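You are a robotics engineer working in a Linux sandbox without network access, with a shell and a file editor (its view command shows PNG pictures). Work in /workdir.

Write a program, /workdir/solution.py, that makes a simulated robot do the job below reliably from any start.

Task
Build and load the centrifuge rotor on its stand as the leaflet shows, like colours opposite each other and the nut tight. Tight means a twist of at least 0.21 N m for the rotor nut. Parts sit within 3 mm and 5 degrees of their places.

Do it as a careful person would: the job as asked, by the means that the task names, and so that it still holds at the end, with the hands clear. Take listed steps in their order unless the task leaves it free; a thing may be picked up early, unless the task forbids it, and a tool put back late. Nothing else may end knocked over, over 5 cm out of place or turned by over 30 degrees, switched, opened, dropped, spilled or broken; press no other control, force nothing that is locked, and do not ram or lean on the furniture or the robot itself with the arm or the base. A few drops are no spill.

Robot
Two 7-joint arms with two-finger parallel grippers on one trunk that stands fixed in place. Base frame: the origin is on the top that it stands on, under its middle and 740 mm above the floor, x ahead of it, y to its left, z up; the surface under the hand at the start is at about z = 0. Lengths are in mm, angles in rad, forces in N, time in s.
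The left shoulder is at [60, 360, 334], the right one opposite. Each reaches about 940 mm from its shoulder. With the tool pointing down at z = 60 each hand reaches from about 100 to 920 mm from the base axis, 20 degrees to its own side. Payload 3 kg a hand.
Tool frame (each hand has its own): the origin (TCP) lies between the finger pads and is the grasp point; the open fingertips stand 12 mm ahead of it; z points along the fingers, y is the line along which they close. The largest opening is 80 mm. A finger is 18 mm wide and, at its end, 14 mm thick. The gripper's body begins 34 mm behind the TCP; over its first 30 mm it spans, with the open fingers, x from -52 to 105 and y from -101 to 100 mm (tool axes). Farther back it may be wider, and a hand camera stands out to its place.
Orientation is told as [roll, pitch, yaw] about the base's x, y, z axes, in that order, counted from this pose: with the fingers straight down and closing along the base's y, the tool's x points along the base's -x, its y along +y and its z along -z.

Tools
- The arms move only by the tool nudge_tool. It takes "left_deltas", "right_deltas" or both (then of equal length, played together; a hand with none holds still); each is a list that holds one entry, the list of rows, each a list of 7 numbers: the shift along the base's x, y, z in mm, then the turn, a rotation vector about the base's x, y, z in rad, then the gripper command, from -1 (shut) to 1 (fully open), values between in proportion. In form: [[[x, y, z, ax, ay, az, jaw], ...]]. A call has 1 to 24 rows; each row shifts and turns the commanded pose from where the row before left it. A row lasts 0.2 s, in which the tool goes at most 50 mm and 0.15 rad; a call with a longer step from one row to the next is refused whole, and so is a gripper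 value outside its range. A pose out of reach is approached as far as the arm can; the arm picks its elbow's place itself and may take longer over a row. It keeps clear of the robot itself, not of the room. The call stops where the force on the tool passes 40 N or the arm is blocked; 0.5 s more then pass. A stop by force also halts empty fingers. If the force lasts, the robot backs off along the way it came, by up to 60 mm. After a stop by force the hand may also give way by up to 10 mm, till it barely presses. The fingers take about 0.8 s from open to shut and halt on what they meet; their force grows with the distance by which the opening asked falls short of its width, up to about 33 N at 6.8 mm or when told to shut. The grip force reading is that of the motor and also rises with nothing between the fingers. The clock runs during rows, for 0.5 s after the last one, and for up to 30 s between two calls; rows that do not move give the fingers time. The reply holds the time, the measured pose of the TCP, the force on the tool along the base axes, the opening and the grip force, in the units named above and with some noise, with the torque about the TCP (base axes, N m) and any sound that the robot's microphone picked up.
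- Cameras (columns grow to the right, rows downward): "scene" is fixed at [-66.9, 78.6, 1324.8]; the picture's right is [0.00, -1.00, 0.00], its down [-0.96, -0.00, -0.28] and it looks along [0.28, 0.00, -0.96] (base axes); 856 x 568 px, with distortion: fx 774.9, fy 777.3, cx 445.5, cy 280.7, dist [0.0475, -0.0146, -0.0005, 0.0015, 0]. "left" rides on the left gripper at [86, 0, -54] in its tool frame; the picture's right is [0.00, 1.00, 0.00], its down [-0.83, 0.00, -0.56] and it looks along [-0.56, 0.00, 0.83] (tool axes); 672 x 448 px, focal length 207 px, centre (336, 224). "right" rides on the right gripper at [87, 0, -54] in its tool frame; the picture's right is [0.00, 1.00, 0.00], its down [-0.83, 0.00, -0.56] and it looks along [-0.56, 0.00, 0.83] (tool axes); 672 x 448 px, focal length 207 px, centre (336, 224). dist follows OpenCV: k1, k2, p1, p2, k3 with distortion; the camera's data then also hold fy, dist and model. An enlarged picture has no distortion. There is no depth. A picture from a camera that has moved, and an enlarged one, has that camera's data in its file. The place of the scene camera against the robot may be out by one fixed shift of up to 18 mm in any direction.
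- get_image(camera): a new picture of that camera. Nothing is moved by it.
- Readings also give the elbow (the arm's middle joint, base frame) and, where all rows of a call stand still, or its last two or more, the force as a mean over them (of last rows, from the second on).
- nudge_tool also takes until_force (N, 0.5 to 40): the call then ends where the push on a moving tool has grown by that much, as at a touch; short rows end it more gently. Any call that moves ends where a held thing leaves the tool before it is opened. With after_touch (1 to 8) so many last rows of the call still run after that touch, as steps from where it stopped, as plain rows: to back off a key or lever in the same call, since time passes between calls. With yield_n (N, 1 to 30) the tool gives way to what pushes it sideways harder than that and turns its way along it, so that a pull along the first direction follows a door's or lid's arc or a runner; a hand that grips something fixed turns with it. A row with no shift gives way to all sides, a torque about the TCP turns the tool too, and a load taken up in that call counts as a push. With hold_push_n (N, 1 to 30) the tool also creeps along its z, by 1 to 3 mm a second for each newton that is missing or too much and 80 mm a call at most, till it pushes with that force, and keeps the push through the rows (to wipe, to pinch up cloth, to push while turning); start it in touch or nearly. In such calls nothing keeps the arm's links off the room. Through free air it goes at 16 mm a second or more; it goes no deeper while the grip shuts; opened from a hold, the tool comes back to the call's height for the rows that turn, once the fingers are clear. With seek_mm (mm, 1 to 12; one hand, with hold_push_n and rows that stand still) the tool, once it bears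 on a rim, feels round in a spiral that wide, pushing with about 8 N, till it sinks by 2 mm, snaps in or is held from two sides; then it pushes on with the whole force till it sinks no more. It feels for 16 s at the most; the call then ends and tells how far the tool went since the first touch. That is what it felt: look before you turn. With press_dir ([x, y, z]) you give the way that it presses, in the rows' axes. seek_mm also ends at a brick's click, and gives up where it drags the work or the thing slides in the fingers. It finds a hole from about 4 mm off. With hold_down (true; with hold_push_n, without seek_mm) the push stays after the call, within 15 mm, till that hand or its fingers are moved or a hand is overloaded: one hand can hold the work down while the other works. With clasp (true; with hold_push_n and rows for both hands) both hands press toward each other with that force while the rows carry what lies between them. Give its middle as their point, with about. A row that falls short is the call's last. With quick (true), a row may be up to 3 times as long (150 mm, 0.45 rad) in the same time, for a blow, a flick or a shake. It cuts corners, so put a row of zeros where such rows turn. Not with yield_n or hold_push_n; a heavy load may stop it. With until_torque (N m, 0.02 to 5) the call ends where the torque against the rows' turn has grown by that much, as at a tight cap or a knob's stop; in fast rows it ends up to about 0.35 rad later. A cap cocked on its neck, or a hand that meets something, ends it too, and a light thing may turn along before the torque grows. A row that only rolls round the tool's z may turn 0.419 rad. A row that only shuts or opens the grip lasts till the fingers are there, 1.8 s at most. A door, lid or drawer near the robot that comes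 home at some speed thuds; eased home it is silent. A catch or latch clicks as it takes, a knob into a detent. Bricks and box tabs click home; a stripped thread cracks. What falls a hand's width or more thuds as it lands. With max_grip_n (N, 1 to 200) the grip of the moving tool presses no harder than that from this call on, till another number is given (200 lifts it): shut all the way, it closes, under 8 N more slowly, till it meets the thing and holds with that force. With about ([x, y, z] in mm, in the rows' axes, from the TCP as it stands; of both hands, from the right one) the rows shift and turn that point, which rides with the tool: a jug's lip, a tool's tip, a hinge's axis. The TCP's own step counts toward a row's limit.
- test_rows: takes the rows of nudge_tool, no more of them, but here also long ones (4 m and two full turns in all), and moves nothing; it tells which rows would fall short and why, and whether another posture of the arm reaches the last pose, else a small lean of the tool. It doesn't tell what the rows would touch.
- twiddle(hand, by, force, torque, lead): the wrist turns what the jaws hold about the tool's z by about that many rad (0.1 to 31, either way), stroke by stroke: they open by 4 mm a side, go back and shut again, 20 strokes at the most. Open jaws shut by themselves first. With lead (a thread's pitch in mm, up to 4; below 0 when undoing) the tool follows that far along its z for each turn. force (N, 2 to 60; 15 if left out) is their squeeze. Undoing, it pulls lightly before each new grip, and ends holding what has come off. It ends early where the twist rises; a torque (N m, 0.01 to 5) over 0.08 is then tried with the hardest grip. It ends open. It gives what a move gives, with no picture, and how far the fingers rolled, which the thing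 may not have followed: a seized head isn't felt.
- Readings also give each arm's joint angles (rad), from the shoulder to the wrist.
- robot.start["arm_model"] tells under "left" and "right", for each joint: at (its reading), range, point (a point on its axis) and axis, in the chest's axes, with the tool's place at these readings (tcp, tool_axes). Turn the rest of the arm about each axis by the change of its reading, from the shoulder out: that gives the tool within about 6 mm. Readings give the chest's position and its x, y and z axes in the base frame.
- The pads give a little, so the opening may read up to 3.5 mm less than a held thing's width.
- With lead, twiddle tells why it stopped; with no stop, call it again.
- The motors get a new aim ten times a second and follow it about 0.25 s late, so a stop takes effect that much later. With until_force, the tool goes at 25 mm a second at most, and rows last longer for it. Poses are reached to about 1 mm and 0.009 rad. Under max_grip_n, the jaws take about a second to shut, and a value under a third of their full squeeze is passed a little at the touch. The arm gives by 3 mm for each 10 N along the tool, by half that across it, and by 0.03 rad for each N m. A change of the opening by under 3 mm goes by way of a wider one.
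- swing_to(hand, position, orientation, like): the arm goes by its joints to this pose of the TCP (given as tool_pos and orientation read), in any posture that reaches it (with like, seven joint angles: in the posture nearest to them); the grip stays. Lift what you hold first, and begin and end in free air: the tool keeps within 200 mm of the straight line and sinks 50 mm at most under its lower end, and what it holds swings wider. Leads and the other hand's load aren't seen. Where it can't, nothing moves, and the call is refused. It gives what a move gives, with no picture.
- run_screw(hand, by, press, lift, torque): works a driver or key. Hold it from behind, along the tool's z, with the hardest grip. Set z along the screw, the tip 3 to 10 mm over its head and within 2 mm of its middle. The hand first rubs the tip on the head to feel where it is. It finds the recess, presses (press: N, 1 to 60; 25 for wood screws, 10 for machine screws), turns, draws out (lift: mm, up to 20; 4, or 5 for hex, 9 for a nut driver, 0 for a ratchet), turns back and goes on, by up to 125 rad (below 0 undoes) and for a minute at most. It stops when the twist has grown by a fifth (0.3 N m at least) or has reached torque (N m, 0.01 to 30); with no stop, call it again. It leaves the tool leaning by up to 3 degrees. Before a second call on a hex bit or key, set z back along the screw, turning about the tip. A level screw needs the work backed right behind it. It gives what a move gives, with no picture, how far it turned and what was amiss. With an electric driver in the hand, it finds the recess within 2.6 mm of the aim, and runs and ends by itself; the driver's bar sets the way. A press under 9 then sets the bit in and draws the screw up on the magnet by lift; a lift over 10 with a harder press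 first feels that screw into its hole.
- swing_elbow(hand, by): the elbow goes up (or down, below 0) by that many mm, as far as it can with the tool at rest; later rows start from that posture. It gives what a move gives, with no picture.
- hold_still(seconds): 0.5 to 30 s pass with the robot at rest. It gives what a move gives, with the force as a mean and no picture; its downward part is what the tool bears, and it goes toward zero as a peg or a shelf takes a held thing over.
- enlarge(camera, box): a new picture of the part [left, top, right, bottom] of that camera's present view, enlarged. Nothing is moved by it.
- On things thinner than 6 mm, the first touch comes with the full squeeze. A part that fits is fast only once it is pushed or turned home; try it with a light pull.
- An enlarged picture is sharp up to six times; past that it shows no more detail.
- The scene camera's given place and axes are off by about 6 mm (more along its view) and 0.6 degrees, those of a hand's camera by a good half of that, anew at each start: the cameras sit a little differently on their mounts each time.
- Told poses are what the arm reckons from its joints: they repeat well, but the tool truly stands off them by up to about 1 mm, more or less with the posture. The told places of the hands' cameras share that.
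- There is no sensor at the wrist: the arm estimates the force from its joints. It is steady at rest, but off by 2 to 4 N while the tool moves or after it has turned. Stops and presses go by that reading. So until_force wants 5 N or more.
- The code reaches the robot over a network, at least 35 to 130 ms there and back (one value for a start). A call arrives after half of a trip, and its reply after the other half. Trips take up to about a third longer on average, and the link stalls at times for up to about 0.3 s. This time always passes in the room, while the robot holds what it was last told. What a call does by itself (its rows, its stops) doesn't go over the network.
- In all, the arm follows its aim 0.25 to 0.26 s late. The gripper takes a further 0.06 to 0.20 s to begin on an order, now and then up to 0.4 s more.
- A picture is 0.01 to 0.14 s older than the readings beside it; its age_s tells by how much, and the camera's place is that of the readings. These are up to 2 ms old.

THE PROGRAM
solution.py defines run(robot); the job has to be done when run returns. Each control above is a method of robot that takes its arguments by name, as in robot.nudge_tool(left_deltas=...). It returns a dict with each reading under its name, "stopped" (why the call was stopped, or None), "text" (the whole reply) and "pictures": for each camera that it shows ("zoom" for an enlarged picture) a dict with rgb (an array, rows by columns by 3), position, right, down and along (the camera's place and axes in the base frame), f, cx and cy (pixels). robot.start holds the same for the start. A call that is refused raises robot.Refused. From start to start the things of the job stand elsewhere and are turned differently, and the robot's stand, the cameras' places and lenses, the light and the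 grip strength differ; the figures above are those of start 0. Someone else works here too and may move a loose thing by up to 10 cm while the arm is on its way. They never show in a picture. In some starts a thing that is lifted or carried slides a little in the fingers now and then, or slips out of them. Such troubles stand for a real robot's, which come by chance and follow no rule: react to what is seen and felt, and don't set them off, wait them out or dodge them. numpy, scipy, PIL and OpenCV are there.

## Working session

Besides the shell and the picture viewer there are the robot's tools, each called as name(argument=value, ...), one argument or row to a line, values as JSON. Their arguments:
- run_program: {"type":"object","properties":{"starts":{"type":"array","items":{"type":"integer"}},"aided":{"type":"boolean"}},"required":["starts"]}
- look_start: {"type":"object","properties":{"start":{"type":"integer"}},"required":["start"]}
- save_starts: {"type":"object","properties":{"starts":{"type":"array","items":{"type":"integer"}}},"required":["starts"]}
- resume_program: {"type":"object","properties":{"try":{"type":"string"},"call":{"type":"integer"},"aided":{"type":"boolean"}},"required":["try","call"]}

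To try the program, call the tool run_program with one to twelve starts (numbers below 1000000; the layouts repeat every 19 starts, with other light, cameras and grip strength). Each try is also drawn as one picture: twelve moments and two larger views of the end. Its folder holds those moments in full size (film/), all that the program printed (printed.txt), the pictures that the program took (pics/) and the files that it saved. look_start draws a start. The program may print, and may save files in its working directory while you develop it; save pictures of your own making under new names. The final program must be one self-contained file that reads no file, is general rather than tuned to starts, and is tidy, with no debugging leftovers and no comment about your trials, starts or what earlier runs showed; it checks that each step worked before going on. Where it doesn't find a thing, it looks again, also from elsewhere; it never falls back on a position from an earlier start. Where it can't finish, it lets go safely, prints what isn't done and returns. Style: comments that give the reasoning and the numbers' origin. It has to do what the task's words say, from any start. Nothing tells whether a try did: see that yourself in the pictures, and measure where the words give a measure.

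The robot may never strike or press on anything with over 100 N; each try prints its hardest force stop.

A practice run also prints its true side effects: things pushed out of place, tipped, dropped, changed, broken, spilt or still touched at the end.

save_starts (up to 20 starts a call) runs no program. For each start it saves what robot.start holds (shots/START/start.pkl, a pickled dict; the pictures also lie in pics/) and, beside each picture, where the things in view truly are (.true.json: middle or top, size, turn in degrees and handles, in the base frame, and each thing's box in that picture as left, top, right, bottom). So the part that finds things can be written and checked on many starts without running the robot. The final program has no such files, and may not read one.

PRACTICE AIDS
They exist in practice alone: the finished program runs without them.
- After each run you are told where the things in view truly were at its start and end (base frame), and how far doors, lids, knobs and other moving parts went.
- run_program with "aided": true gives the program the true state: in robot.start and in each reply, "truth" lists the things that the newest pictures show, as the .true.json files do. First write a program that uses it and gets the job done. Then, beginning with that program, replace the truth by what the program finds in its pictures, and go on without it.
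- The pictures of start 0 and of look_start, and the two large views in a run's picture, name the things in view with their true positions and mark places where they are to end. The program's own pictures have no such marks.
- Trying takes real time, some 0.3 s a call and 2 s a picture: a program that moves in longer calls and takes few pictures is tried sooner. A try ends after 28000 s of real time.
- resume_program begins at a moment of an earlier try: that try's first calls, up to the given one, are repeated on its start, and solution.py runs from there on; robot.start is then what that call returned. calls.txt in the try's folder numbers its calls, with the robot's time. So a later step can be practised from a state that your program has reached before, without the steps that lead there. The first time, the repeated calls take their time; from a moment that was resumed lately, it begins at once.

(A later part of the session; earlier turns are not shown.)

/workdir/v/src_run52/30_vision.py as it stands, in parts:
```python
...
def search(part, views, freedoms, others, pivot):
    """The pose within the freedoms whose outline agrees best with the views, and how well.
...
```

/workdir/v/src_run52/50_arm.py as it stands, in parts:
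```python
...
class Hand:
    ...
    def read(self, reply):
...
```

run_program(
  starts=[121,88,1004,1003,82,83,95,113,104,53],
  aided=true,
)

```text
start 121: the program ran to its end; ended at 552 s after 324 calls; force stops 0; side effects: none; picture: runs/054_start121/film.png
truly, at the start (base frame, mm): rotor yoke middle [345.0, 291.0, 14.0], turned 176.0 degrees; clamp washer middle [104.0, 165.0, 4.0], turned 165.0 degrees; rotor bucket middle [480.0, -89.0, 43.0], turned -21.0 degrees; tube adapter middle [274.0, -263.0, 23.0], turned -134.0 degrees; rotor bucket middle [354.0, -366.0, 43.0], turned -50.0 degrees; tube adapter middle [202.0, 34.0, 23.0], turned -111.0 degrees; rotor bucket middle [151.0, -243.0, 43.0], turned 74.0 degrees; tube adapter middle [433.0, -331.0, 23.0], turned 72.0 degrees; rotor bucket middle [290.0, -188.0, 43.0], turned 137.0 degrees; tube adapter middle [417.0, -260.0, 23.0], turned -9.0 degrees; purple-capped tube middle [479.0, 277.0, 64.0], turned -92.0 degrees; purple-capped tube middle [481.0, 325.0, 64.0], turned -92.0 degrees; rotor nut middle [546.0, 244.0, 8.0], turned -121.0 degrees; leaflet middle [641.0, -23.0, 133.0], turned -92.0 degrees; carton of wipes middle [645.0, -390.0, 38.0], turned -90.0 degrees; carton of seals middle [530.0, -395.0, 20.0], turned -90.0 degrees
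truly, at the end (base frame, mm): rotor yoke middle [365.0, -10.0, 114.0], turned 180.0 degrees; clamp washer middle [365.0, -10.0, 132.0], turned 114.0 degrees; rotor bucket middle [480.0, -89.0, 43.0], turned -21.0 degrees; tube adapter middle [274.0, -263.0, 23.0], turned -134.0 degrees; rotor bucket middle [354.0, -366.0, 43.0], turned -50.0 degrees; tube adapter middle [202.0, 34.0, 23.0], turned -111.0 degrees; rotor bucket middle [151.0, -243.0, 43.0], turned 74.0 degrees; tube adapter middle [433.0, -331.0, 23.0], turned 72.0 degrees; rotor bucket middle [290.0, -188.0, 43.0], turned 137.0 degrees; tube adapter middle [417.0, -260.0, 23.0], turned -9.0 degrees; purple-capped tube middle [479.0, 277.0, 64.0], turned -92.0 degrees; purple-capped tube middle [481.0, 325.0, 64.0], turned -92.0 degrees; rotor nut middle [365.0, -10.0, 144.0], turned 39.0 degrees; rotor stand middle [365.0, -10.0, 73.0], turned -90.0 degrees; leaflet middle [641.0, -23.0, 133.0], turned -92.0 degrees; tube stand middle [480.0, 301.0, 33.0], turned -92.0 degrees

start 88: the program ran to its end; ended at 734 s after 439 calls; force stops 0; side effects: none; picture: runs/054_start88/film.png
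truly, at the start (base frame, mm): rotor yoke middle [237.0, 309.0, 14.0], turned -162.0 degrees; clamp washer middle [399.0, 167.0, 4.0], turned 157.0 degrees; rotor bucket middle [104.0, -65.0, 43.0], turned -100.0 degrees; tube adapter middle [420.0, -222.0, 23.0], turned -137.0 degrees; rotor bucket middle [229.0, 28.0, 43.0], turned -90.0 degrees; tube adapter middle [322.0, -249.0, 23.0], turned 126.0 degrees; rotor bucket middle [553.0, -305.0, 43.0], turned -119.0 degrees; tube adapter middle [194.0, -326.0, 23.0], turned 100.0 degrees; rotor bucket middle [314.0, -317.0, 43.0], turned -85.0 degrees; tube adapter middle [339.0, -383.0, 23.0], turned -20.0 degrees; purple-capped tube middle [445.0, 254.0, 64.0], turned -93.0 degrees; purple-capped tube middle [448.0, 302.0, 64.0], turned -93.0 degrees; rotor nut middle [177.0, 141.0, 8.0], turned -178.0 degrees; leaflet middle [634.0, -32.0, 133.0], turned -85.0 degrees; carton of seals middle [530.0, -445.0, 20.0], turned -90.0 degrees; carton of wipes middle [645.0, -440.0, 38.0], turned -90.0 degrees
truly, at the end (base frame, mm): rotor yoke middle [365.0, -60.0, 114.0], turned -89.0 degrees; clamp washer middle [365.0, -60.0, 132.0], turned 156.0 degrees; rotor bucket middle [104.0, -65.0, 43.0], turned -100.0 degrees; tube adapter middle [420.0, -222.0, 23.0], turned -137.0 degrees; rotor bucket middle [229.0, 28.0, 43.0], turned -90.0 degrees; tube adapter middle [322.0, -249.0, 23.0], turned 126.0 degrees; rotor bucket middle [553.0, -305.0, 43.0], turned -119.0 degrees; tube adapter middle [194.0, -326.0, 23.0], turned 100.0 degrees; rotor bucket middle [314.0, -317.0, 43.0], turned -85.0 degrees; tube adapter middle [339.0, -383.0, 23.0], turned -20.0 degrees; purple-capped tube middle [445.0, 254.0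, 64.0], turned -93.0 degrees; purple-capped tube middle [448.0, 302.0, 64.0], turned -93.0 degrees; rotor nut middle [365.0, -60.0, 144.0], turned -80.0 degrees; rotor stand middle [365.0, -60.0, 73.0], turned -90.0 degrees; leaflet middle [634.0, -32.0, 133.0], turned -85.0 degrees; tube stand middle [447.0, 278.0, 33.0], turned -93.0 degrees
Setback at the yoke: things have been moved near the yoke.
Setback at the nut: things have been moved near the nut.
Setback at the nut: things have been moved near the nut.

start 1004: the program ran to its end; ended at 527 s after 301 calls; force stops 0; side effects: none; picture: runs/054_start1004/film.png
truly, at the start (base frame, mm): rotor yoke middle [302.0, 272.0, 14.0], turned -86.0 degrees; clamp washer middle [130.0, 237.0, 4.0], turned -58.0 degrees; rotor bucket middle [445.0, 175.0, 43.0], turned -23.0 degrees; tube adapter middle [363.0, -126.0, 23.0], turned 7.0 degrees; rotor bucket middle [305.0, -44.0, 43.0], turned 63.0 degrees; tube adapter middle [120.0, 104.0, 23.0], turned 1.0 degrees; rotor bucket middle [173.0, -15.0, 43.0], turned -26.0 degrees; tube adapter middle [90.0, -45.0, 23.0], turned -66.0 degrees; rotor bucket middle [275.0, -265.0, 43.0], turned -20.0 degrees; tube adapter middle [26.0, -126.0, 23.0], turned -143.0 degrees; purple-capped tube middle [519.0, 327.0, 64.0], turned -117.0 degrees; purple-capped tube middle [540.0, 370.0, 64.0], turned -117.0 degrees; rotor nut middle [448.0, 432.0, 8.0], turned 88.0 degrees; leaflet middle [595.0, 69.0, 133.0], turned -88.0 degrees; tube stand middle [530.0, 349.0, 33.0], turned -117.0 degrees; carton of spares middle [595.0, 540.0, 30.0], turned -90.0 degrees
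truly, at the end (base frame, mm): rotor yoke middle [315.0, 90.0, 114.0], turned -90.0 degrees; clamp washer middle [315.0, 91.0, 132.0], turned -30.0 degrees; rotor bucket middle [445.0, 175.0, 43.0], turned -23.0 degrees; tube adapter middle [363.0, -126.0, 23.0], turned 7.0 degrees; rotor bucket middle [305.0, -44.0, 43.0], turned 63.0 degrees; tube adapter middle [120.0, 104.0, 23.0], turned 1.0 degrees; rotor bucket middle [173.0, -15.0, 43.0], turned -26.0 degrees; tube adapter middle [90.0, -45.0, 23.0], turned -66.0 degrees; rotor bucket middle [275.0, -265.0, 43.0], turned -20.0 degrees; tube adapter middle [26.0, -126.0, 23.0], turned -143.0 degrees; purple-capped tube middle [519.0, 327.0, 64.0], turned -117.0 degrees; purple-capped tube middle [540.0, 370.0, 64.0], turned -117.0 degrees; rotor nut middle [315.0, 90.0, 144.0], turned 30.0 degrees; rotor stand middle [315.0, 90.0, 73.0], turned -90.0 degrees; leaflet middle [595.0, 69.0, 133.0], turned -88.0 degrees; tube stand middle [530.0, 349.0, 33.0], turned -117.0 degrees

start 1003: the program ran to its end; ended at 541 s after 297 calls; force stops 0; side effects: none; picture: runs/054_start1003/film.png
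truly, at the start (base frame, mm): rotor yoke middle [305.0, 163.0, 14.0], turned -90.0 degrees; clamp washer middle [86.0, 16.0, 4.0], turned 13.0 degrees; rotor bucket middle [80.0, -135.0, 43.0], turned 157.0 degrees; tube adapter middle [268.0, -167.0, 23.0], turned -161.0 degrees; rotor bucket middle [269.0, -382.0, 43.0], turned -124.0 degrees; tube adapter middle [159.0, -83.0, 23.0], turned 38.0 degrees; rotor bucket middle [364.0, -169.0, 43.0], turned -142.0 degrees; tube adapter middle [313.0, -274.0, 23.0], turned -161.0 degrees; rotor bucket middle [495.0, -237.0, 43.0], turned -86.0 degrees; tube adapter middle [202.0, -224.0, 23.0], turned -42.0 degrees; purple-capped tube middle [391.0, 295.0, 64.0], turned -98.0 degrees; purple-capped tube middle [398.0, 342.0, 64.0], turned -98.0 degrees; rotor nut middle [138.0, 118.0, 8.0], turned 125.0 degrees; leaflet middle [579.0, 35.0, 133.0], turned -90.0 degrees; carton of seals middle [480.0, -395.0, 20.0], turned -90.0 degrees; carton of wipes middle [595.0, -390.0, 38.0], turned -90.0 degrees
truly, at the end (base frame, mm): rotor yoke middle [315.0, -10.0, 114.0], turned -90.0 degrees; clamp washer middle [316.0, -10.0, 132.0], turned 27.0 degrees; rotor bucket middle [80.0, -135.0, 43.0], turned 157.0 degrees; tube adapter middle [268.0, -167.0, 23.0], turned -161.0 degrees; rotor bucket middle [269.0, -382.0, 43.0], turned -124.0 degrees; tube adapter middle [159.0, -83.0, 23.0], turned 38.0 degrees; rotor bucket middle [364.0, -169.0, 43.0], turned -142.0 degrees; tube adapter middle [313.0, -274.0, 23.0], turned -161.0 degrees; tube adapter middle [202.0, -224.0, 23.0], turned -42.0 degrees; purple-capped tube middle [391.0, 295.0, 64.0], turned -98.0 degrees; purple-capped tube middle [398.0, 342.0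, 64.0], turned -98.0 degrees; rotor nut middle [315.0, -10.0, 144.0], turned 125.0 degrees; rotor stand middle [315.0, -10.0, 73.0], turned -90.0 degrees; leaflet middle [579.0, 35.0, 133.0], turned -90.0 degrees; tube stand middle [395.0, 318.0, 33.0], turned -98.0 degrees

start 82: the program ran to its end; ended at 487 s after 266 calls; force stops 0; side effects: none; picture: runs/054_start82/film.png
truly, at the start (base frame, mm): rotor yoke middle [348.0, 273.0, 14.0], turned -89.0 degrees; clamp washer middle [360.0, 466.0, 4.0], turned 88.0 degrees; rotor bucket middle [380.0, -76.0, 43.0], turned 20.0 degrees; tube adapter middle [226.0, 90.0, 23.0], turned -155.0 degrees; rotor bucket middle [408.0, -223.0, 43.0], turned -140.0 degrees; tube adapter middle [501.0, 68.0, 23.0], turned 133.0 degrees; rotor bucket middle [252.0, -224.0, 43.0], turned -17.0 degrees; tube adapter middle [304.0, -134.0, 23.0], turned 29.0 degrees; rotor bucket middle [460.0, -52.0, 43.0], turned 40.0 degrees; tube adapter middle [226.0, -7.0, 23.0], turned -166.0 degrees; purple-capped tube middle [520.0, 372.0, 64.0], turned -91.0 degrees; purple-capped tube middle [520.0, 420.0, 64.0], turned -91.0 degrees; rotor nut middle [132.0, 87.0, 8.0], turned 55.0 degrees; tube stand middle [520.0, 396.0, 33.0], turned -91.0 degrees; carton of spares middle [645.0, 540.0, 30.0], turned -90.0 degrees; carton of wipes middle [645.0, -290.0, 38.0], turned -90.0 degrees
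truly, at the end (base frame, mm): rotor yoke middle [365.0, 90.0, 114.0], turned -91.0 degrees; clamp washer middle [366.0, 89.0, 132.0], turned 28.0 degrees; tube adapter middle [226.0, 90.0, 23.0], turned -155.0 degrees; tube adapter middle [501.0, 68.0, 23.0], turned 133.0 degrees; rotor bucket middle [252.0, -224.0, 43.0], turned -17.0 degrees; tube adapter middle [304.0, -134.0, 23.0], turned 29.0 degrees; tube adapter middle [226.0, -7.0, 23.0], turned -166.0 degrees; purple-capped tube middle [520.0, 372.0, 64.0], turned -91.0 degrees; purple-capped tube middle [520.0, 420.0, 64.0], turned -91.0 degrees; rotor nut middle [365.0, 89.0, 144.0], turned -59.0 degrees; rotor stand middle [365.0, 89.0, 73.0], turned -91.0 degrees; leaflet middle [642.0, 95.0, 133.0], turned -90.0 degrees; tube stand middle [520.0, 396.0, 33.0], turned -91.0 degrees

start 83: the program ran to its end; ended at 586 s after 331 calls; force stops 0; side effects: none; picture: runs/054_start83/film.png
truly, at the start (base frame, mm): rotor yoke middle [345.0, 291.0, 14.0], turned 176.0 degrees; clamp washer middle [104.0, 165.0, 4.0], turned 165.0 degrees; rotor bucket middle [480.0, -89.0, 43.0], turned -21.0 degrees; tube adapter middle [274.0, -263.0, 23.0], turned -134.0 degrees; rotor bucket middle [354.0, -366.0, 43.0], turned -50.0 degrees; tube adapter middle [202.0, 34.0, 23.0], turned -111.0 degrees; rotor bucket middle [151.0, -243.0, 43.0], turned 74.0 degrees; tube adapter middle [433.0, -331.0, 23.0], turned 72.0 degrees; rotor bucket middle [290.0, -188.0, 43.0], turned 137.0 degrees; tube adapter middle [417.0, -260.0, 23.0], turned -9.0 degrees; purple-capped tube middle [479.0, 277.0, 64.0], turned -92.0 degrees; purple-capped tube middle [481.0, 325.0, 64.0],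 turned -92.0 degrees; rotor nut middle [546.0, 244.0, 8.0], turned -121.0 degrees; leaflet middle [641.0, -23.0, 133.0], turned -92.0 degrees; carton of wipes middle [645.0, -390.0, 38.0], turned -90.0 degrees; carton of seals middle [530.0, -395.0, 20.0], turned -90.0 degrees
truly, at the end (base frame, mm): rotor yoke middle [365.0, -10.0, 114.0], turned -180.0 degrees; clamp washer middle [365.0, -10.0, 132.0], turned 90.0 degrees; rotor bucket middle [480.0, -89.0, 43.0], turned -21.0 degrees; tube adapter middle [202.0, 34.0, 23.0], turned -111.0 degrees; rotor bucket middle [151.0, -243.0, 43.0], turned 74.0 degrees; tube adapter middle [433.0, -331.0, 23.0], turned 72.0 degrees; rotor bucket middle [290.0, -188.0, 43.0], turned 137.0 degrees; tube adapter middle [417.0, -260.0, 23.0], turned -9.0 degrees; purple-capped tube middle [479.0, 277.0, 64.0], turned -92.0 degrees; purple-capped tube middle [481.0, 325.0, 64.0], turned -92.0 degrees; rotor nut middle [365.0, -10.0, 144.0], turned -28.0 degrees; rotor stand middle [365.0, -10.0, 73.0], turned -90.0 degrees; leaflet middle [641.0, -23.0, 133.0], turned -92.0 degrees; tube stand middle [480.0, 301.0, 33.0], turned -92.0 degrees
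Setback at the yoke: the yoke has slipped out of the fingers.

start 95: the program ran to its end; ended at 473 s after 259 calls; force stops 0; side effects: none; picture: runs/054_start95/film.png
truly, at the start (base frame, mm): rotor yoke middle [301.0, 298.0, 14.0], turned -114.0 degrees; clamp washer middle [525.0, 400.0, 4.0], turned -90.0 degrees; rotor bucket middle [402.0, -32.0, 43.0], turned -156.0 degrees; tube adapter middle [284.0, -57.0, 23.0], turned 170.0 degrees; rotor bucket middle [436.0, -189.0, 43.0], turned 171.0 degrees; tube adapter middle [158.0, -174.0, 23.0], turned -143.0 degrees; rotor bucket middle [520.0, -190.0, 43.0], turned -103.0 degrees; tube adapter middle [492.0, 7.0, 23.0], turned -15.0 degrees; rotor bucket middle [129.0, -62.0, 43.0], turned -133.0 degrees; tube adapter middle [250.0, 15.0, 23.0], turned 54.0 degrees; purple-capped tube middle [482.0, 286.0, 64.0], turned -74.0 degrees; purple-capped tube middle [468.0, 332.0, 64.0], turned -74.0 degrees; rotor nut middle [476.0, 180.0, 8.0], turned 93.0 degrees; tube stand middle [475.0, 309.0, 33.0], turned -74.0 degrees; leaflet middle [638.0, 100.0, 133.0], turned -92.0 degrees; carton of wipes middle [645.0, -290.0, 38.0], turned -90.0 degrees
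truly, at the end (base frame, mm): rotor yoke middle [365.0, 90.0, 114.0], turned -90.0 degrees; clamp washer middle [365.0, 89.0, 132.0], turned -30.0 degrees; rotor bucket middle [402.0, -32.0, 43.0], turned -156.0 degrees; tube adapter middle [284.0, -57.0, 23.0], turned 170.0 degrees; rotor bucket middle [436.0, -189.0, 43.0], turned 171.0 degrees; tube adapter middle [158.0, -174.0, 23.0], turned -143.0 degrees; rotor bucket middle [520.0, -190.0, 43.0], turned -103.0 degrees; tube adapter middle [492.0, 7.0, 23.0], turned -15.0 degrees; rotor bucket middle [129.0, -62.0, 43.0], turned -133.0 degrees; tube adapter middle [250.0, 15.0, 23.0], turned 54.0 degrees; purple-capped tube middle [482.0, 286.0, 64.0], turned -74.0 degrees; purple-capped tube middle [468.0, 332.0, 64.0], turned -74.0 degrees; rotor nut middle [365.0, 90.0, 144.0], turned 148.0 degrees; rotor stand middle [365.0, 90.0, 73.0], turned -90.0 degrees; leaflet middle [638.0, 100.0, 133.0], turned -92.0 degrees; tube stand middle [475.0, 309.0, 33.0], turned -74.0 degrees

start 113: the program ran to its end; ended at 483 s after 274 calls; force stops 0; side effects: none; picture: runs/054_start113/film.png
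truly, at the start (base frame, mm): rotor yoke middle [337.0, 275.0, 14.0], turned -92.0 degrees; clamp washer middle [467.0, 493.0, 4.0], turned 144.0 degrees; rotor bucket middle [180.0, 60.0, 43.0], turned -173.0 degrees; tube adapter middle [300.0, -327.0, 23.0], turned 113.0 degrees; rotor bucket middle [384.0, -242.0, 43.0], turned -101.0 degrees; tube adapter middle [499.0, -7.0, 23.0], turned -84.0 degrees; rotor bucket middle [489.0, -101.0, 43.0], turned 144.0 degrees; tube adapter middle [128.0, -141.0, 23.0], turned 64.0 degrees; rotor bucket middle [406.0, -126.0, 43.0], turned 154.0 degrees; tube adapter middle [215.0, -73.0, 23.0], turned 137.0 degrees; purple-capped tube middle [483.0, 285.0, 64.0], turned -100.0 degrees; purple-capped tube middle [491.0, 332.0, 64.0], turned -100.0 degrees; rotor nut middle [144.0, 161.0, 8.0], turned 131.0 degrees; leaflet middle [645.0, 51.0, 133.0], turned -90.0 degrees; tube stand middle [487.0, 308.0, 33.0], turned -100.0 degrees; carton of wipes middle [645.0, -290.0, 38.0], turned -90.0 degrees
truly, at the end (base frame, mm): rotor yoke middle [365.0, 90.0, 114.0], turned -90.0 degrees; clamp washer middle [365.0, 89.0, 132.0], turned 87.0 degrees; rotor bucket middle [180.0, 60.0, 43.0], turned -173.0 degrees; tube adapter middle [300.0, -327.0, 23.0], turned 113.0 degrees; tube adapter middle [499.0, -7.0, 23.0], turned -84.0 degrees; rotor bucket middle [489.0, -101.0, 43.0], turned 144.0 degrees; tube adapter middle [128.0, -141.0, 23.0], turned 64.0 degrees; tube adapter middle [215.0, -73.0, 23.0], turned 137.0 degrees; purple-capped tube middle [483.0, 285.0, 64.0], turned -100.0 degrees; purple-capped tube middle [491.0, 332.0, 64.0], turned -100.0 degrees; rotor nut middle [365.0, 90.0, 144.0], turned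 83.0 degrees; rotor stand middle [365.0, 90.0, 73.0], turned -90.0 degrees; leaflet middle [645.0, 51.0, 133.0], turned -90.0 degrees; tube stand middle [487.0, 308.0, 33.0], turned -100.0 degrees

start 104: the program ran to its end; ended at 472 s after 274 calls; force stops 0; side effects: none; picture: runs/054_start104/film.png
truly, at the start (base frame, mm): rotor yoke middle [336.0, 291.0, 14.0], turned -104.0 degrees; clamp washer middle [498.0, 126.0, 4.0], turned 68.0 degrees; rotor bucket middle [423.0, -159.0, 43.0], turned -55.0 degrees; tube adapter middle [139.0, -105.0, 23.0], turned 71.0 degrees; rotor bucket middle [321.0, -106.0, 43.0], turned -92.0 degrees; tube adapter middle [248.0, -39.0, 23.0], turned -65.0 degrees; rotor bucket middle [375.0, -279.0, 43.0], turned -21.0 degrees; tube adapter middle [339.0, -177.0, 23.0], turned -148.0 degrees; rotor bucket middle [97.0, -1.0, 43.0], turned 57.0 degrees; tube adapter middle [163.0, 100.0, 23.0], turned -143.0 degrees; purple-capped tube middle [485.0, 293.0, 64.0], turned -110.0 degrees; purple-capped tube middle [502.0, 338.0, 64.0], turned -110.0 degrees; rotor nut middle [248.0, 28.0, 8.0], turned -122.0 degrees; carton of seals middle [530.0, -295.0, 20.0], turned -90.0 degrees; carton of wipes middle [645.0, -290.0, 38.0], turned -90.0 degrees; leaflet middle [645.0, 77.0, 133.0], turned -89.0 degrees
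truly, at the end (base frame, mm): rotor yoke middle [365.0, 91.0, 114.0], turned -90.0 degrees; clamp washer middle [365.0, 90.0, 132.0], turned 38.0 degrees; tube adapter middle [139.0, -105.0, 23.0], turned 71.0 degrees; rotor bucket middle [321.0, -106.0, 43.0], turned -92.0 degrees; tube adapter middle [248.0, -39.0, 23.0], turned -65.0 degrees; rotor bucket middle [375.0, -279.0, 43.0], turned -21.0 degrees; tube adapter middle [339.0, -177.0, 23.0], turned -148.0 degrees; rotor bucket middle [97.0, -1.0, 43.0], turned 57.0 degrees; tube adapter middle [163.0, 100.0, 23.0], turned -143.0 degrees; purple-capped tube middle [485.0, 293.0, 64.0], turned -110.0 degrees; purple-capped tube middle [502.0, 338.0, 64.0], turned -110.0 degrees; rotor nut middle [365.0, 90.0, 144.0], turned -52.0 degrees; rotor stand middle [365.0, 90.0, 73.0], turned -90.0 degrees; leaflet middle [645.0, 77.0, 133.0], turned -89.0 degrees; tube stand middle [493.0, 316.0, 33.0], turned -110.0 degrees

start 53: the program ran to its end; ended at 527 s after 289 calls; force stops 0; side effects: none; picture: runs/054_start53/film.png
truly, at the start (base frame, mm): rotor yoke middle [305.0, 163.0, 14.0], turned -90.0 degrees; clamp washer middle [86.0, 16.0, 4.0], turned 13.0 degrees; rotor bucket middle [80.0, -135.0, 43.0], turned 157.0 degrees; tube adapter middle [268.0, -167.0, 23.0], turned -161.0 degrees; rotor bucket middle [268.0, -382.0, 43.0], turned -124.0 degrees; tube adapter middle [159.0, -83.0, 23.0], turned 38.0 degrees; rotor bucket middle [364.0, -169.0, 43.0], turned -142.0 degrees; tube adapter middle [312.0, -274.0, 23.0], turned -161.0 degrees; rotor bucket middle [495.0, -237.0, 43.0], turned -86.0 degrees; tube adapter middle [202.0, -224.0, 23.0], turned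 -42.0 degrees; purple-capped tube middle [392.0, 294.0, 64.0], turned -98.0 degrees; purple-capped tube middle [398.0, 342.0, 64.0], turned -98.0 degrees; rotor nut middle [138.0, 118.0, 8.0], turned 125.0 degrees; leaflet middle [579.0, 34.0, 133.0], turned -90.0 degrees; carton of wipes middle [595.0, -390.0, 38.0], turned -90.0 degrees; carton of seals middle [480.0, -395.0, 20.0], turned -90.0 degrees
truly, at the end (base frame, mm): rotor yoke middle [315.0, -11.0, 114.0], turned -90.0 degrees; clamp washer middle [315.0, -11.0, 132.0], turned 26.0 degrees; rotor bucket middle [80.0, -135.0, 43.0], turned 157.0 degrees; tube adapter middle [268.0, -167.0, 23.0], turned -161.0 degrees; rotor bucket middle [268.0, -382.0, 43.0], turned -124.0 degrees; tube adapter middle [159.0, -83.0, 23.0], turned 38.0 degrees; rotor bucket middle [364.0, -169.0, 43.0], turned -142.0 degrees; tube adapter middle [312.0, -274.0, 23.0], turned -161.0 degrees; tube adapter middle [202.0, -224.0, 23.0], turned -42.0 degrees; purple-capped tube middle [392.0, 294.0, 64.0], turned -98.0 degrees; purple-capped tube middle [398.0, 342.0, 64.0], turned -98.0 degrees; rotor nut middle [315.0, -10.0, 144.0], turned 124.0 degrees; rotor stand middle [315.0, -10.0, 73.0], turned -90.0 degrees; leaflet middle [579.0, 34.0, 133.0], turned -90.0 degrees; tube stand middle [395.0, 318.0, 33.0], turned -98.0 degrees
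```

```bash
cd /workdir && cat > /tmp/tq2.py <<'E'
import re,glob,sys
for d in sorted(glob.glob('/workdir/runs/%s*'%sys.argv[1])):
    L=open(d+'/log.txt').read().split('\n'); out=[]; grip=None
    for l in L:
        if ' roll ' in l: grip=re.search(r'grip (\S+)',l).group(1)
        elif ' stroke ' in l:
            a=l.split(); out.append('%s%s%s@%s'%('P' if a[2]=='0.8' else '',a[4],'!' if a[5]=='True' else '',a[7].replace('.0','')))
        elif out and re.search(r'fit \d+ nut',l) and '(' not in out[-1]:
            out[-1]+='(%.1f)'%(float(re.search(r'top \[.*?, .*?, (.*?)\]',l).group(1))-152)
        elif 'NUT END' in l: out.append('END '+l.split()[-1])
    print(d.split('/')[-1],'grip',grip,'n',len(out)); print('    ',' '.join(out[-13:]))
E
python3 /tmp/tq2.py 054
```

```text
054_start1003 grip 23.1 n 23
     3.0@-179(0.9) 2.98@10(0.7) 1.42!@-71(0.2) 1.2!@-139(0.1) 1.41!@141(-0.4) 0.26!@129(-0.4) 1.41!@126(-0.4) 1.47!@125(-0.3) 0.36!@125(-0.4) 0.39!@125(-0.5) 0.32!@125(-0.4) P0.06!@125(0.2) END 125.0
054_start1004 grip 42.2 n 23
     2.57!@19(2.1) 2.92@-149(0.9) 0.6!@177(1.1) 2.92@10(0.3) 0.77!@-34(0.3) 1.57!@-124(0.3) 2.91@69(-0.5) 0.53!@41(-0.7) 0.15!@35(-0.6) 0.26!@29(-0.6) 0.26!@29(-0.5) P0.01!@30(0.1) END 30.0
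054_start104 grip 44.6 n 18
     2.94@45(3.8) 2.94@-124(2.8) 2.92@69(2.2) 2.92@-98(2.0) 2.94@94(1.4) 2.92@-74(0.7) 2.93@118(0.0) 2.93@-50(-0.1) 0.02!@-49(-0.6) 0.01!@-49(-0.7) 0.03!@-52(-0.7) P0.0!@-52(-0.1) END -52.0
054_start113 grip 25.6 n 22
     2.87@112(2.3) 1.81!@8(1.8) 2.86!@-156(1.1) 2.39!@68(0.5) 2.83@-94(0.1) 2.82@104(-0.8) 0.38!@94(-0.6) 0.53!@87(-0.3) 0.01!@85(-0.3) 0.05!@84(-0.7) 0.11!@83(-1.6) P0.06!@83(0.2) END 83.0
054_start121 grip 34.0 n 29
     2.26!@172(1.6) 1.33!@96(1.7) 1.0!@39(1.4) 1.53!@-50(0.7) 2.02!@-165(0.3) 1.57!@105(0.0) 0.71!@67(0.2) 0.57!@48(-0.7) 0.18!@40(0.3) 0.21!@39(0.3) 0.22!@39(0.4) P0.02!@39(0.5) END 39.0
054_start53 grip 21.6 n 21
     3.0@129(1.7) 3.01@-43(1.6) 3.0@145(0.8) 3.0@-27(0.5) 3.0@161(-0.2) 0.78!@131(-0.1) 0.33!@130(-0.3) 2.99@127(-0.1) 3.0@125(0.2) 0.36!@125(-0.2) 3.0@124(-0.4) P0.4!@124(0.5) END 124.0
054_start82 grip 24.9 n 19
     2.92!@-99(3.3) 2.9@96(2.7) 2.93@-72(1.9) 2.92@120(1.3) 2.88!@-46(0.8) 2.88@149(0.4) 2.28!@18(-0.2) 1.43!@-55(-0.5) 0.04!@-55(0.0) 0.44!@-58(-0.3) 0.06!@-59(-0.3) P0.01!@-59(0.1) END -59.0
054_start83 grip 21.1 n 18
     2.96@58(3.5) 2.96@-112(3.1) 2.97@78(2.5) 2.98@-92(1.8) 2.96@98(1.4) 2.95@-71(0.7) 2.95@121(-0.1) 2.94@-27(-0.6) 0.31!@-28(0.1) 0.35!@-28(0.0) 0.3!@-28(-0.2) P0.06!@-28(0.6) END -28.0
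054_start88 grip 38.0 n 26
     1.16!@-113(1.9) 1.24!@176(1.3) 1.18!@108(1.4) 2.43!@-31(1.3) 2.21!@-158(0.5) 2.14!@80(-0.0) 0.99!@22(-0.3) 1.44!@-66(-0.3) 0.04!@-72(-0.6) 0.12!@-79(-0.4) 0.1!@-80(-0.5) P0.09!@-80(-0.1) END -80.0
054_start95 grip 33.1 n 20
     2.97@-102(2.5) 2.96@88(1.7) 2.95@-81(1.3) 0.63!@-117(0.9) 2.96@74(0.3) 2.98@-97(0.2) 1.27!@-170(-0.4) 0.82!@151(-0.7) 0.34!@149(-0.7) 0.35!@149(-0.7) 0.37!@148(-0.7) P0.0!@148(-0.1) END 148.0
```

```bash
cd /workdir && python3 dev/sumr.py runs/054_start88 | cut -c1-500; grep -E "look_around|strangers|plan_pick nut|fit .* nut|PRINT" runs/054_start88/log.txt | cut -c1-420 | head -20; diff -r src v/src_run52
```

```text
== runs/054_start88
 {NOTE reach left [235.0, 110.0, 300.0] True [0.48, -0.84, 0.47, 2.82, 0.38, 1.14,} {NOTE reach left [364.0, -61.0, 250.0] True [0.42, 0.02, 0.52, 2.27, -0.02, 0.85,} {lay_out NOTE [364.93, -59.97, 0.0] -0.04 cpu 0.0} r0/0 l-15/0 l-60/0
[95] 0 yoke    c79 r-225/0 13:.04 !! Setback at the yoke: things have been moved near the yoke. {NOTE reach left [236.0, 89.0, 300.0] True [0.48, -0.78, 0.5, 2.78, 0.39, 1.11, -} 14:.61 r0/0 l-15/0 l-60/0
[177] 0 yoke    c131 r-225/26 15:.59 16:.47 17:.49 grip(0.0 0.1 t25.9) 18:.59 19:.49
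[227] 1 washer  c156 r45/0 20:.67 21:.43 22:.47 grip(0.0 -0.0 t0.17) 23:.55 <touch> <touch> <sank> 24:.66
[266] 2 nut     c182 r75/0 25:.1 !! Setback at the nut: things have been moved near the nut. {NOTE reach left [223.0, 108.0, 300.0] True [0.46, -0.89, 0.52, 2.83, 0.44, 1.17,} 26:.59 r0/0 l-15/0 l-60/0
[333] 2 nut     c232 r-195/0 {strangers [('nut', [123.0, -43.0, 0.0])]} !! Setback at the nut: things have been moved near the nut. {NOTE reach left [231.0, 103.0, 300.0] True [0.44, -0.86, 0.53, 2.81, 0.43, 1.15,} 27:.58 r0/0 l-15/0 l-60/0
[413] 2 nut     c281 r-15/0 28:.72 29:.61 30:.69 grip(0.0 -0.0 t0.4) 31:.6 <touch> <TQ18> grip37.7 32:.69 <TQ14> 33:.68 <TQ17> 34:.74 <TQ6> 35:.69 <TQ12> 36:.63 <TQ11> 37:.65 <TQ13> 38:.67 <TQ24> 39:.75 <TQ24> 40:.75 <TQ17> 41:.72 <TQ18> 42:.7 <TQ17> 43:.77 <TQ23> 44:.69 <TQ10> 45:.7 <TQ11> 46:.69 <TQ10> 47:.7 <TQ20> 48:.71 <TQ19> 49:.75 <TQ18> 50:.72 <TQ10> 51:.69 <TQ13> 52:.68 <TQ2> 53:.75 <TQ3> 54:.74 <TQ3> 55:.72 <TQ4> 56:.74 57:.6
[95] look_around mounts [[-0.5, -1.8, 5.5, 4.9, 4.0, -1.8], [-0.7, -2.2, -0.7, -0.7, -0.8, 6.3]] [('yoke', 238, 308), ('bucke', 229, 28), ('bucke', 104, -64), ('bucke', 552, -305), ('bucke', 313, -318), ('tube', 448, 302), ('tube', 445, 254), ('red a', 420, -222), ('red a', 193, -325), ('green', 321, -249), ('green', 338, -384), ('washe', 399, 167), ('nut', 179, 141)] stand [364.93, -59.97, 0.0] cpu 19.11
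[119] PRINT Setback at the yoke: things have been moved near the yoke.
[177] look_around mounts [[-0.5, -1.8, 5.5, 4.9, 4.0, -1.8], [-0.7, -2.2, -0.7, -0.7, -0.8, 6.3]] [('yoke', 160, 250), ('bucke', 229, 27), ('bucke', 104, -64), ('bucke', 553, -305), ('bucke', 313, -317), ('tube', 448, 302), ('tube', 446, 255), ('red a', 420, -221), ('red a', 193, -325), ('green', 321, -249), ('green', 337, -384), ('washe', 399, 167), ('nut', 178, 141)] stand [364.93, -59.97, 0.0] cpu 16.09
[266] plan_pick nut [177.59, 141.25, 0.0] right yaw 75.0 lean 0.0 cost 0.35 [1.34, 0.41, -0.0, 2.33, -0.0, 0.4, 0.03] cpu 1.04
[276]   fit 25 nut 0.1 top [180.57, 134.77, 16.0] d [2.98, -6.48, 0.0] turn [0.0, 0.0, 0.0]
[276] PRINT Setback at the nut: things have been moved near the nut.
[333] look_around mounts [[-0.5, -1.8, 5.5, 4.9, 4.0, -1.8], [-0.7, -2.2, -0.7, -0.7, -0.8, 6.3]] [('bucke', 104, -64), ('bucke', 552, -305), ('bucke', 229, 28), ('bucke', 313, -317), ('tube', 448, 302), ('tube', 446, 254), ('red a', 419, -222), ('red a', 193, -325), ('green', 321, -249), ('green', 338, -383), ('nut', 179, 128)] stand [364.93, -59.97, 0.0] cpu 13.63
[333] plan_pick nut [178.68, 127.74, 0.0] right yaw -195.0 lean 0.0 cost 0.62 [1.33, 0.39, -0.0, 2.38, -0.0, 0.38, -1.55] cpu 0.85
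[354]   strangers [('nut', [123.0, -43.0, 0.0])]
[354] PRINT Setback at the nut: things have been moved near the nut.
[413] look_around mounts [[-0.5, -1.8, 5.5, 4.9, 4.0, -1.8], [-0.7, -2.2, -0.7, -0.7, -0.8, 6.3]] [('bucke', 104, -64), ('bucke', 552, -305), ('bucke', 313, -317), ('bucke', 229, 28), ('tube', 448, 302), ('tube', 445, 254), ('red a', 193, -325), ('red a', 419, -222), ('green', 321, -249), ('green', 337, -383), ('nut', 179, 128)] stand [364.93, -59.97, 0.0] cpu 13.48
[413] plan_pick nut [178.68, 127.74, 0.0] right yaw -15.0 lean 0.0 cost 0.64 [1.33, 0.39, 0.0, 2.38, -0.0, 0.38, 1.59] cpu 0.84
[438]   fit 28 nut 0.72 top [176.68, 127.74, 16.0] d [-2.0, 0.01, 0.0] turn [0.0, 0.0, 0.0]
[453]   fit 29 nut 0.61 top [365.84, -60.44, 179.83] d [0.15, 0.15, 2.04] turn [0.0, 0.0, 0.0]
[453]   fit 30 nut 0.69 top [365.15, -59.77, 179.3] d [-0.54, 0.83, -0.5] turn [-0.05, -0.05, 0.0]
[466]   fit 32 nut 0.69 top [365.43, -59.97, 158.16] d [0.09, 0.67, -1.57] turn [0.0, 0.0, 0.0]
[478]   fit 33 nut 0.68 top [364.61, -60.19, 158.4] d [-0.33, -0.22, 0.24] turn [0.0, 0.0, 0.0]
[489]   fit 34 nut 0.74 top [365.05, -60.05, 157.56] d [0.12, -0.09, -0.85] turn [0.0, 0.0, 0.0]
[498]   fit 35 nut 0.69 top [364.88, -60.19, 158.06] d [-0.05, -0.22, 0.51] turn [0.0, 0.0, 0.0]
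[506]   fit 36 nut 0.63 top [364.98, -59.94, 157.33] d [0.05, 0.02, -0.73] turn [0.0, 0.0, 0.0]
diff -r src/70_job.py v/src_run52/70_job.py
398c398
<         Returns how far the fingers turned, and whether they stopped because the twist grew by `torque`.
---
>         Tells whether the twist grew by `torque` within a radian: a nut that goes further was still loose.
405c405
<         return length(turn_between(before, hand.axes)), "torque" in (stopped or "")
---
>         return "torque" in (stopped or "") and length(turn_between(before, hand.axes)) < 1
410,412c410,411
<         The twist is reckoned from the joints and may drift by TIGHT while a free nut turns, and a weak
<         grip slips on a tight one before that. So a nut that looks to be within 1 mm of the washer, which
<         may be 2 in truth, is turned on for 3 mm of thread, unless three strokes running stop at once.
---
>         The twist is reckoned from the joints and may jump for a moment, and a weak grip slips before
>         TIGHT. So the last millimetre, under two strokes of thread, gets four strokes or two that stop at once.
414,415c413
<         nut, hand.held = hand.load(), None
<         owed, balks = 3 / LEAD * 2 * np.pi, 0
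---
>         nut, hand.held, owed = hand.load(), None, 4
418c416
<         for _ in range(60):  # the 8 mm of thread and those 3 take 19 whole strokes, or twice as many cut short
---
>         for _ in range(30):  # twice the strokes that the 8 mm of thread take
421c419
<             turned, felt = self.stroke(hand, STROKE, TIGHT, **push)
---
>             felt = self.stroke(hand, STROKE, TIGHT, **push)
427,430c425,427
<             if height < 1:
<                 owed -= turned
<                 balks = balks + 1 if felt and turned < 0.45 else 0  # pads and late stop give this much on a tight nut
<             if owed <= 0 or balks == 3:
---
>             if nut.position[2] < seated.position[2] + 1:
>                 owed -= 2 if felt else 1
>             if owed <= 0:
434c431
<         if not any(self.stroke(hand, 0.8, torque)[1] for torque in PROOFS):
---
>         if not any(self.stroke(hand, 0.8, torque) for torque in PROOFS):
```

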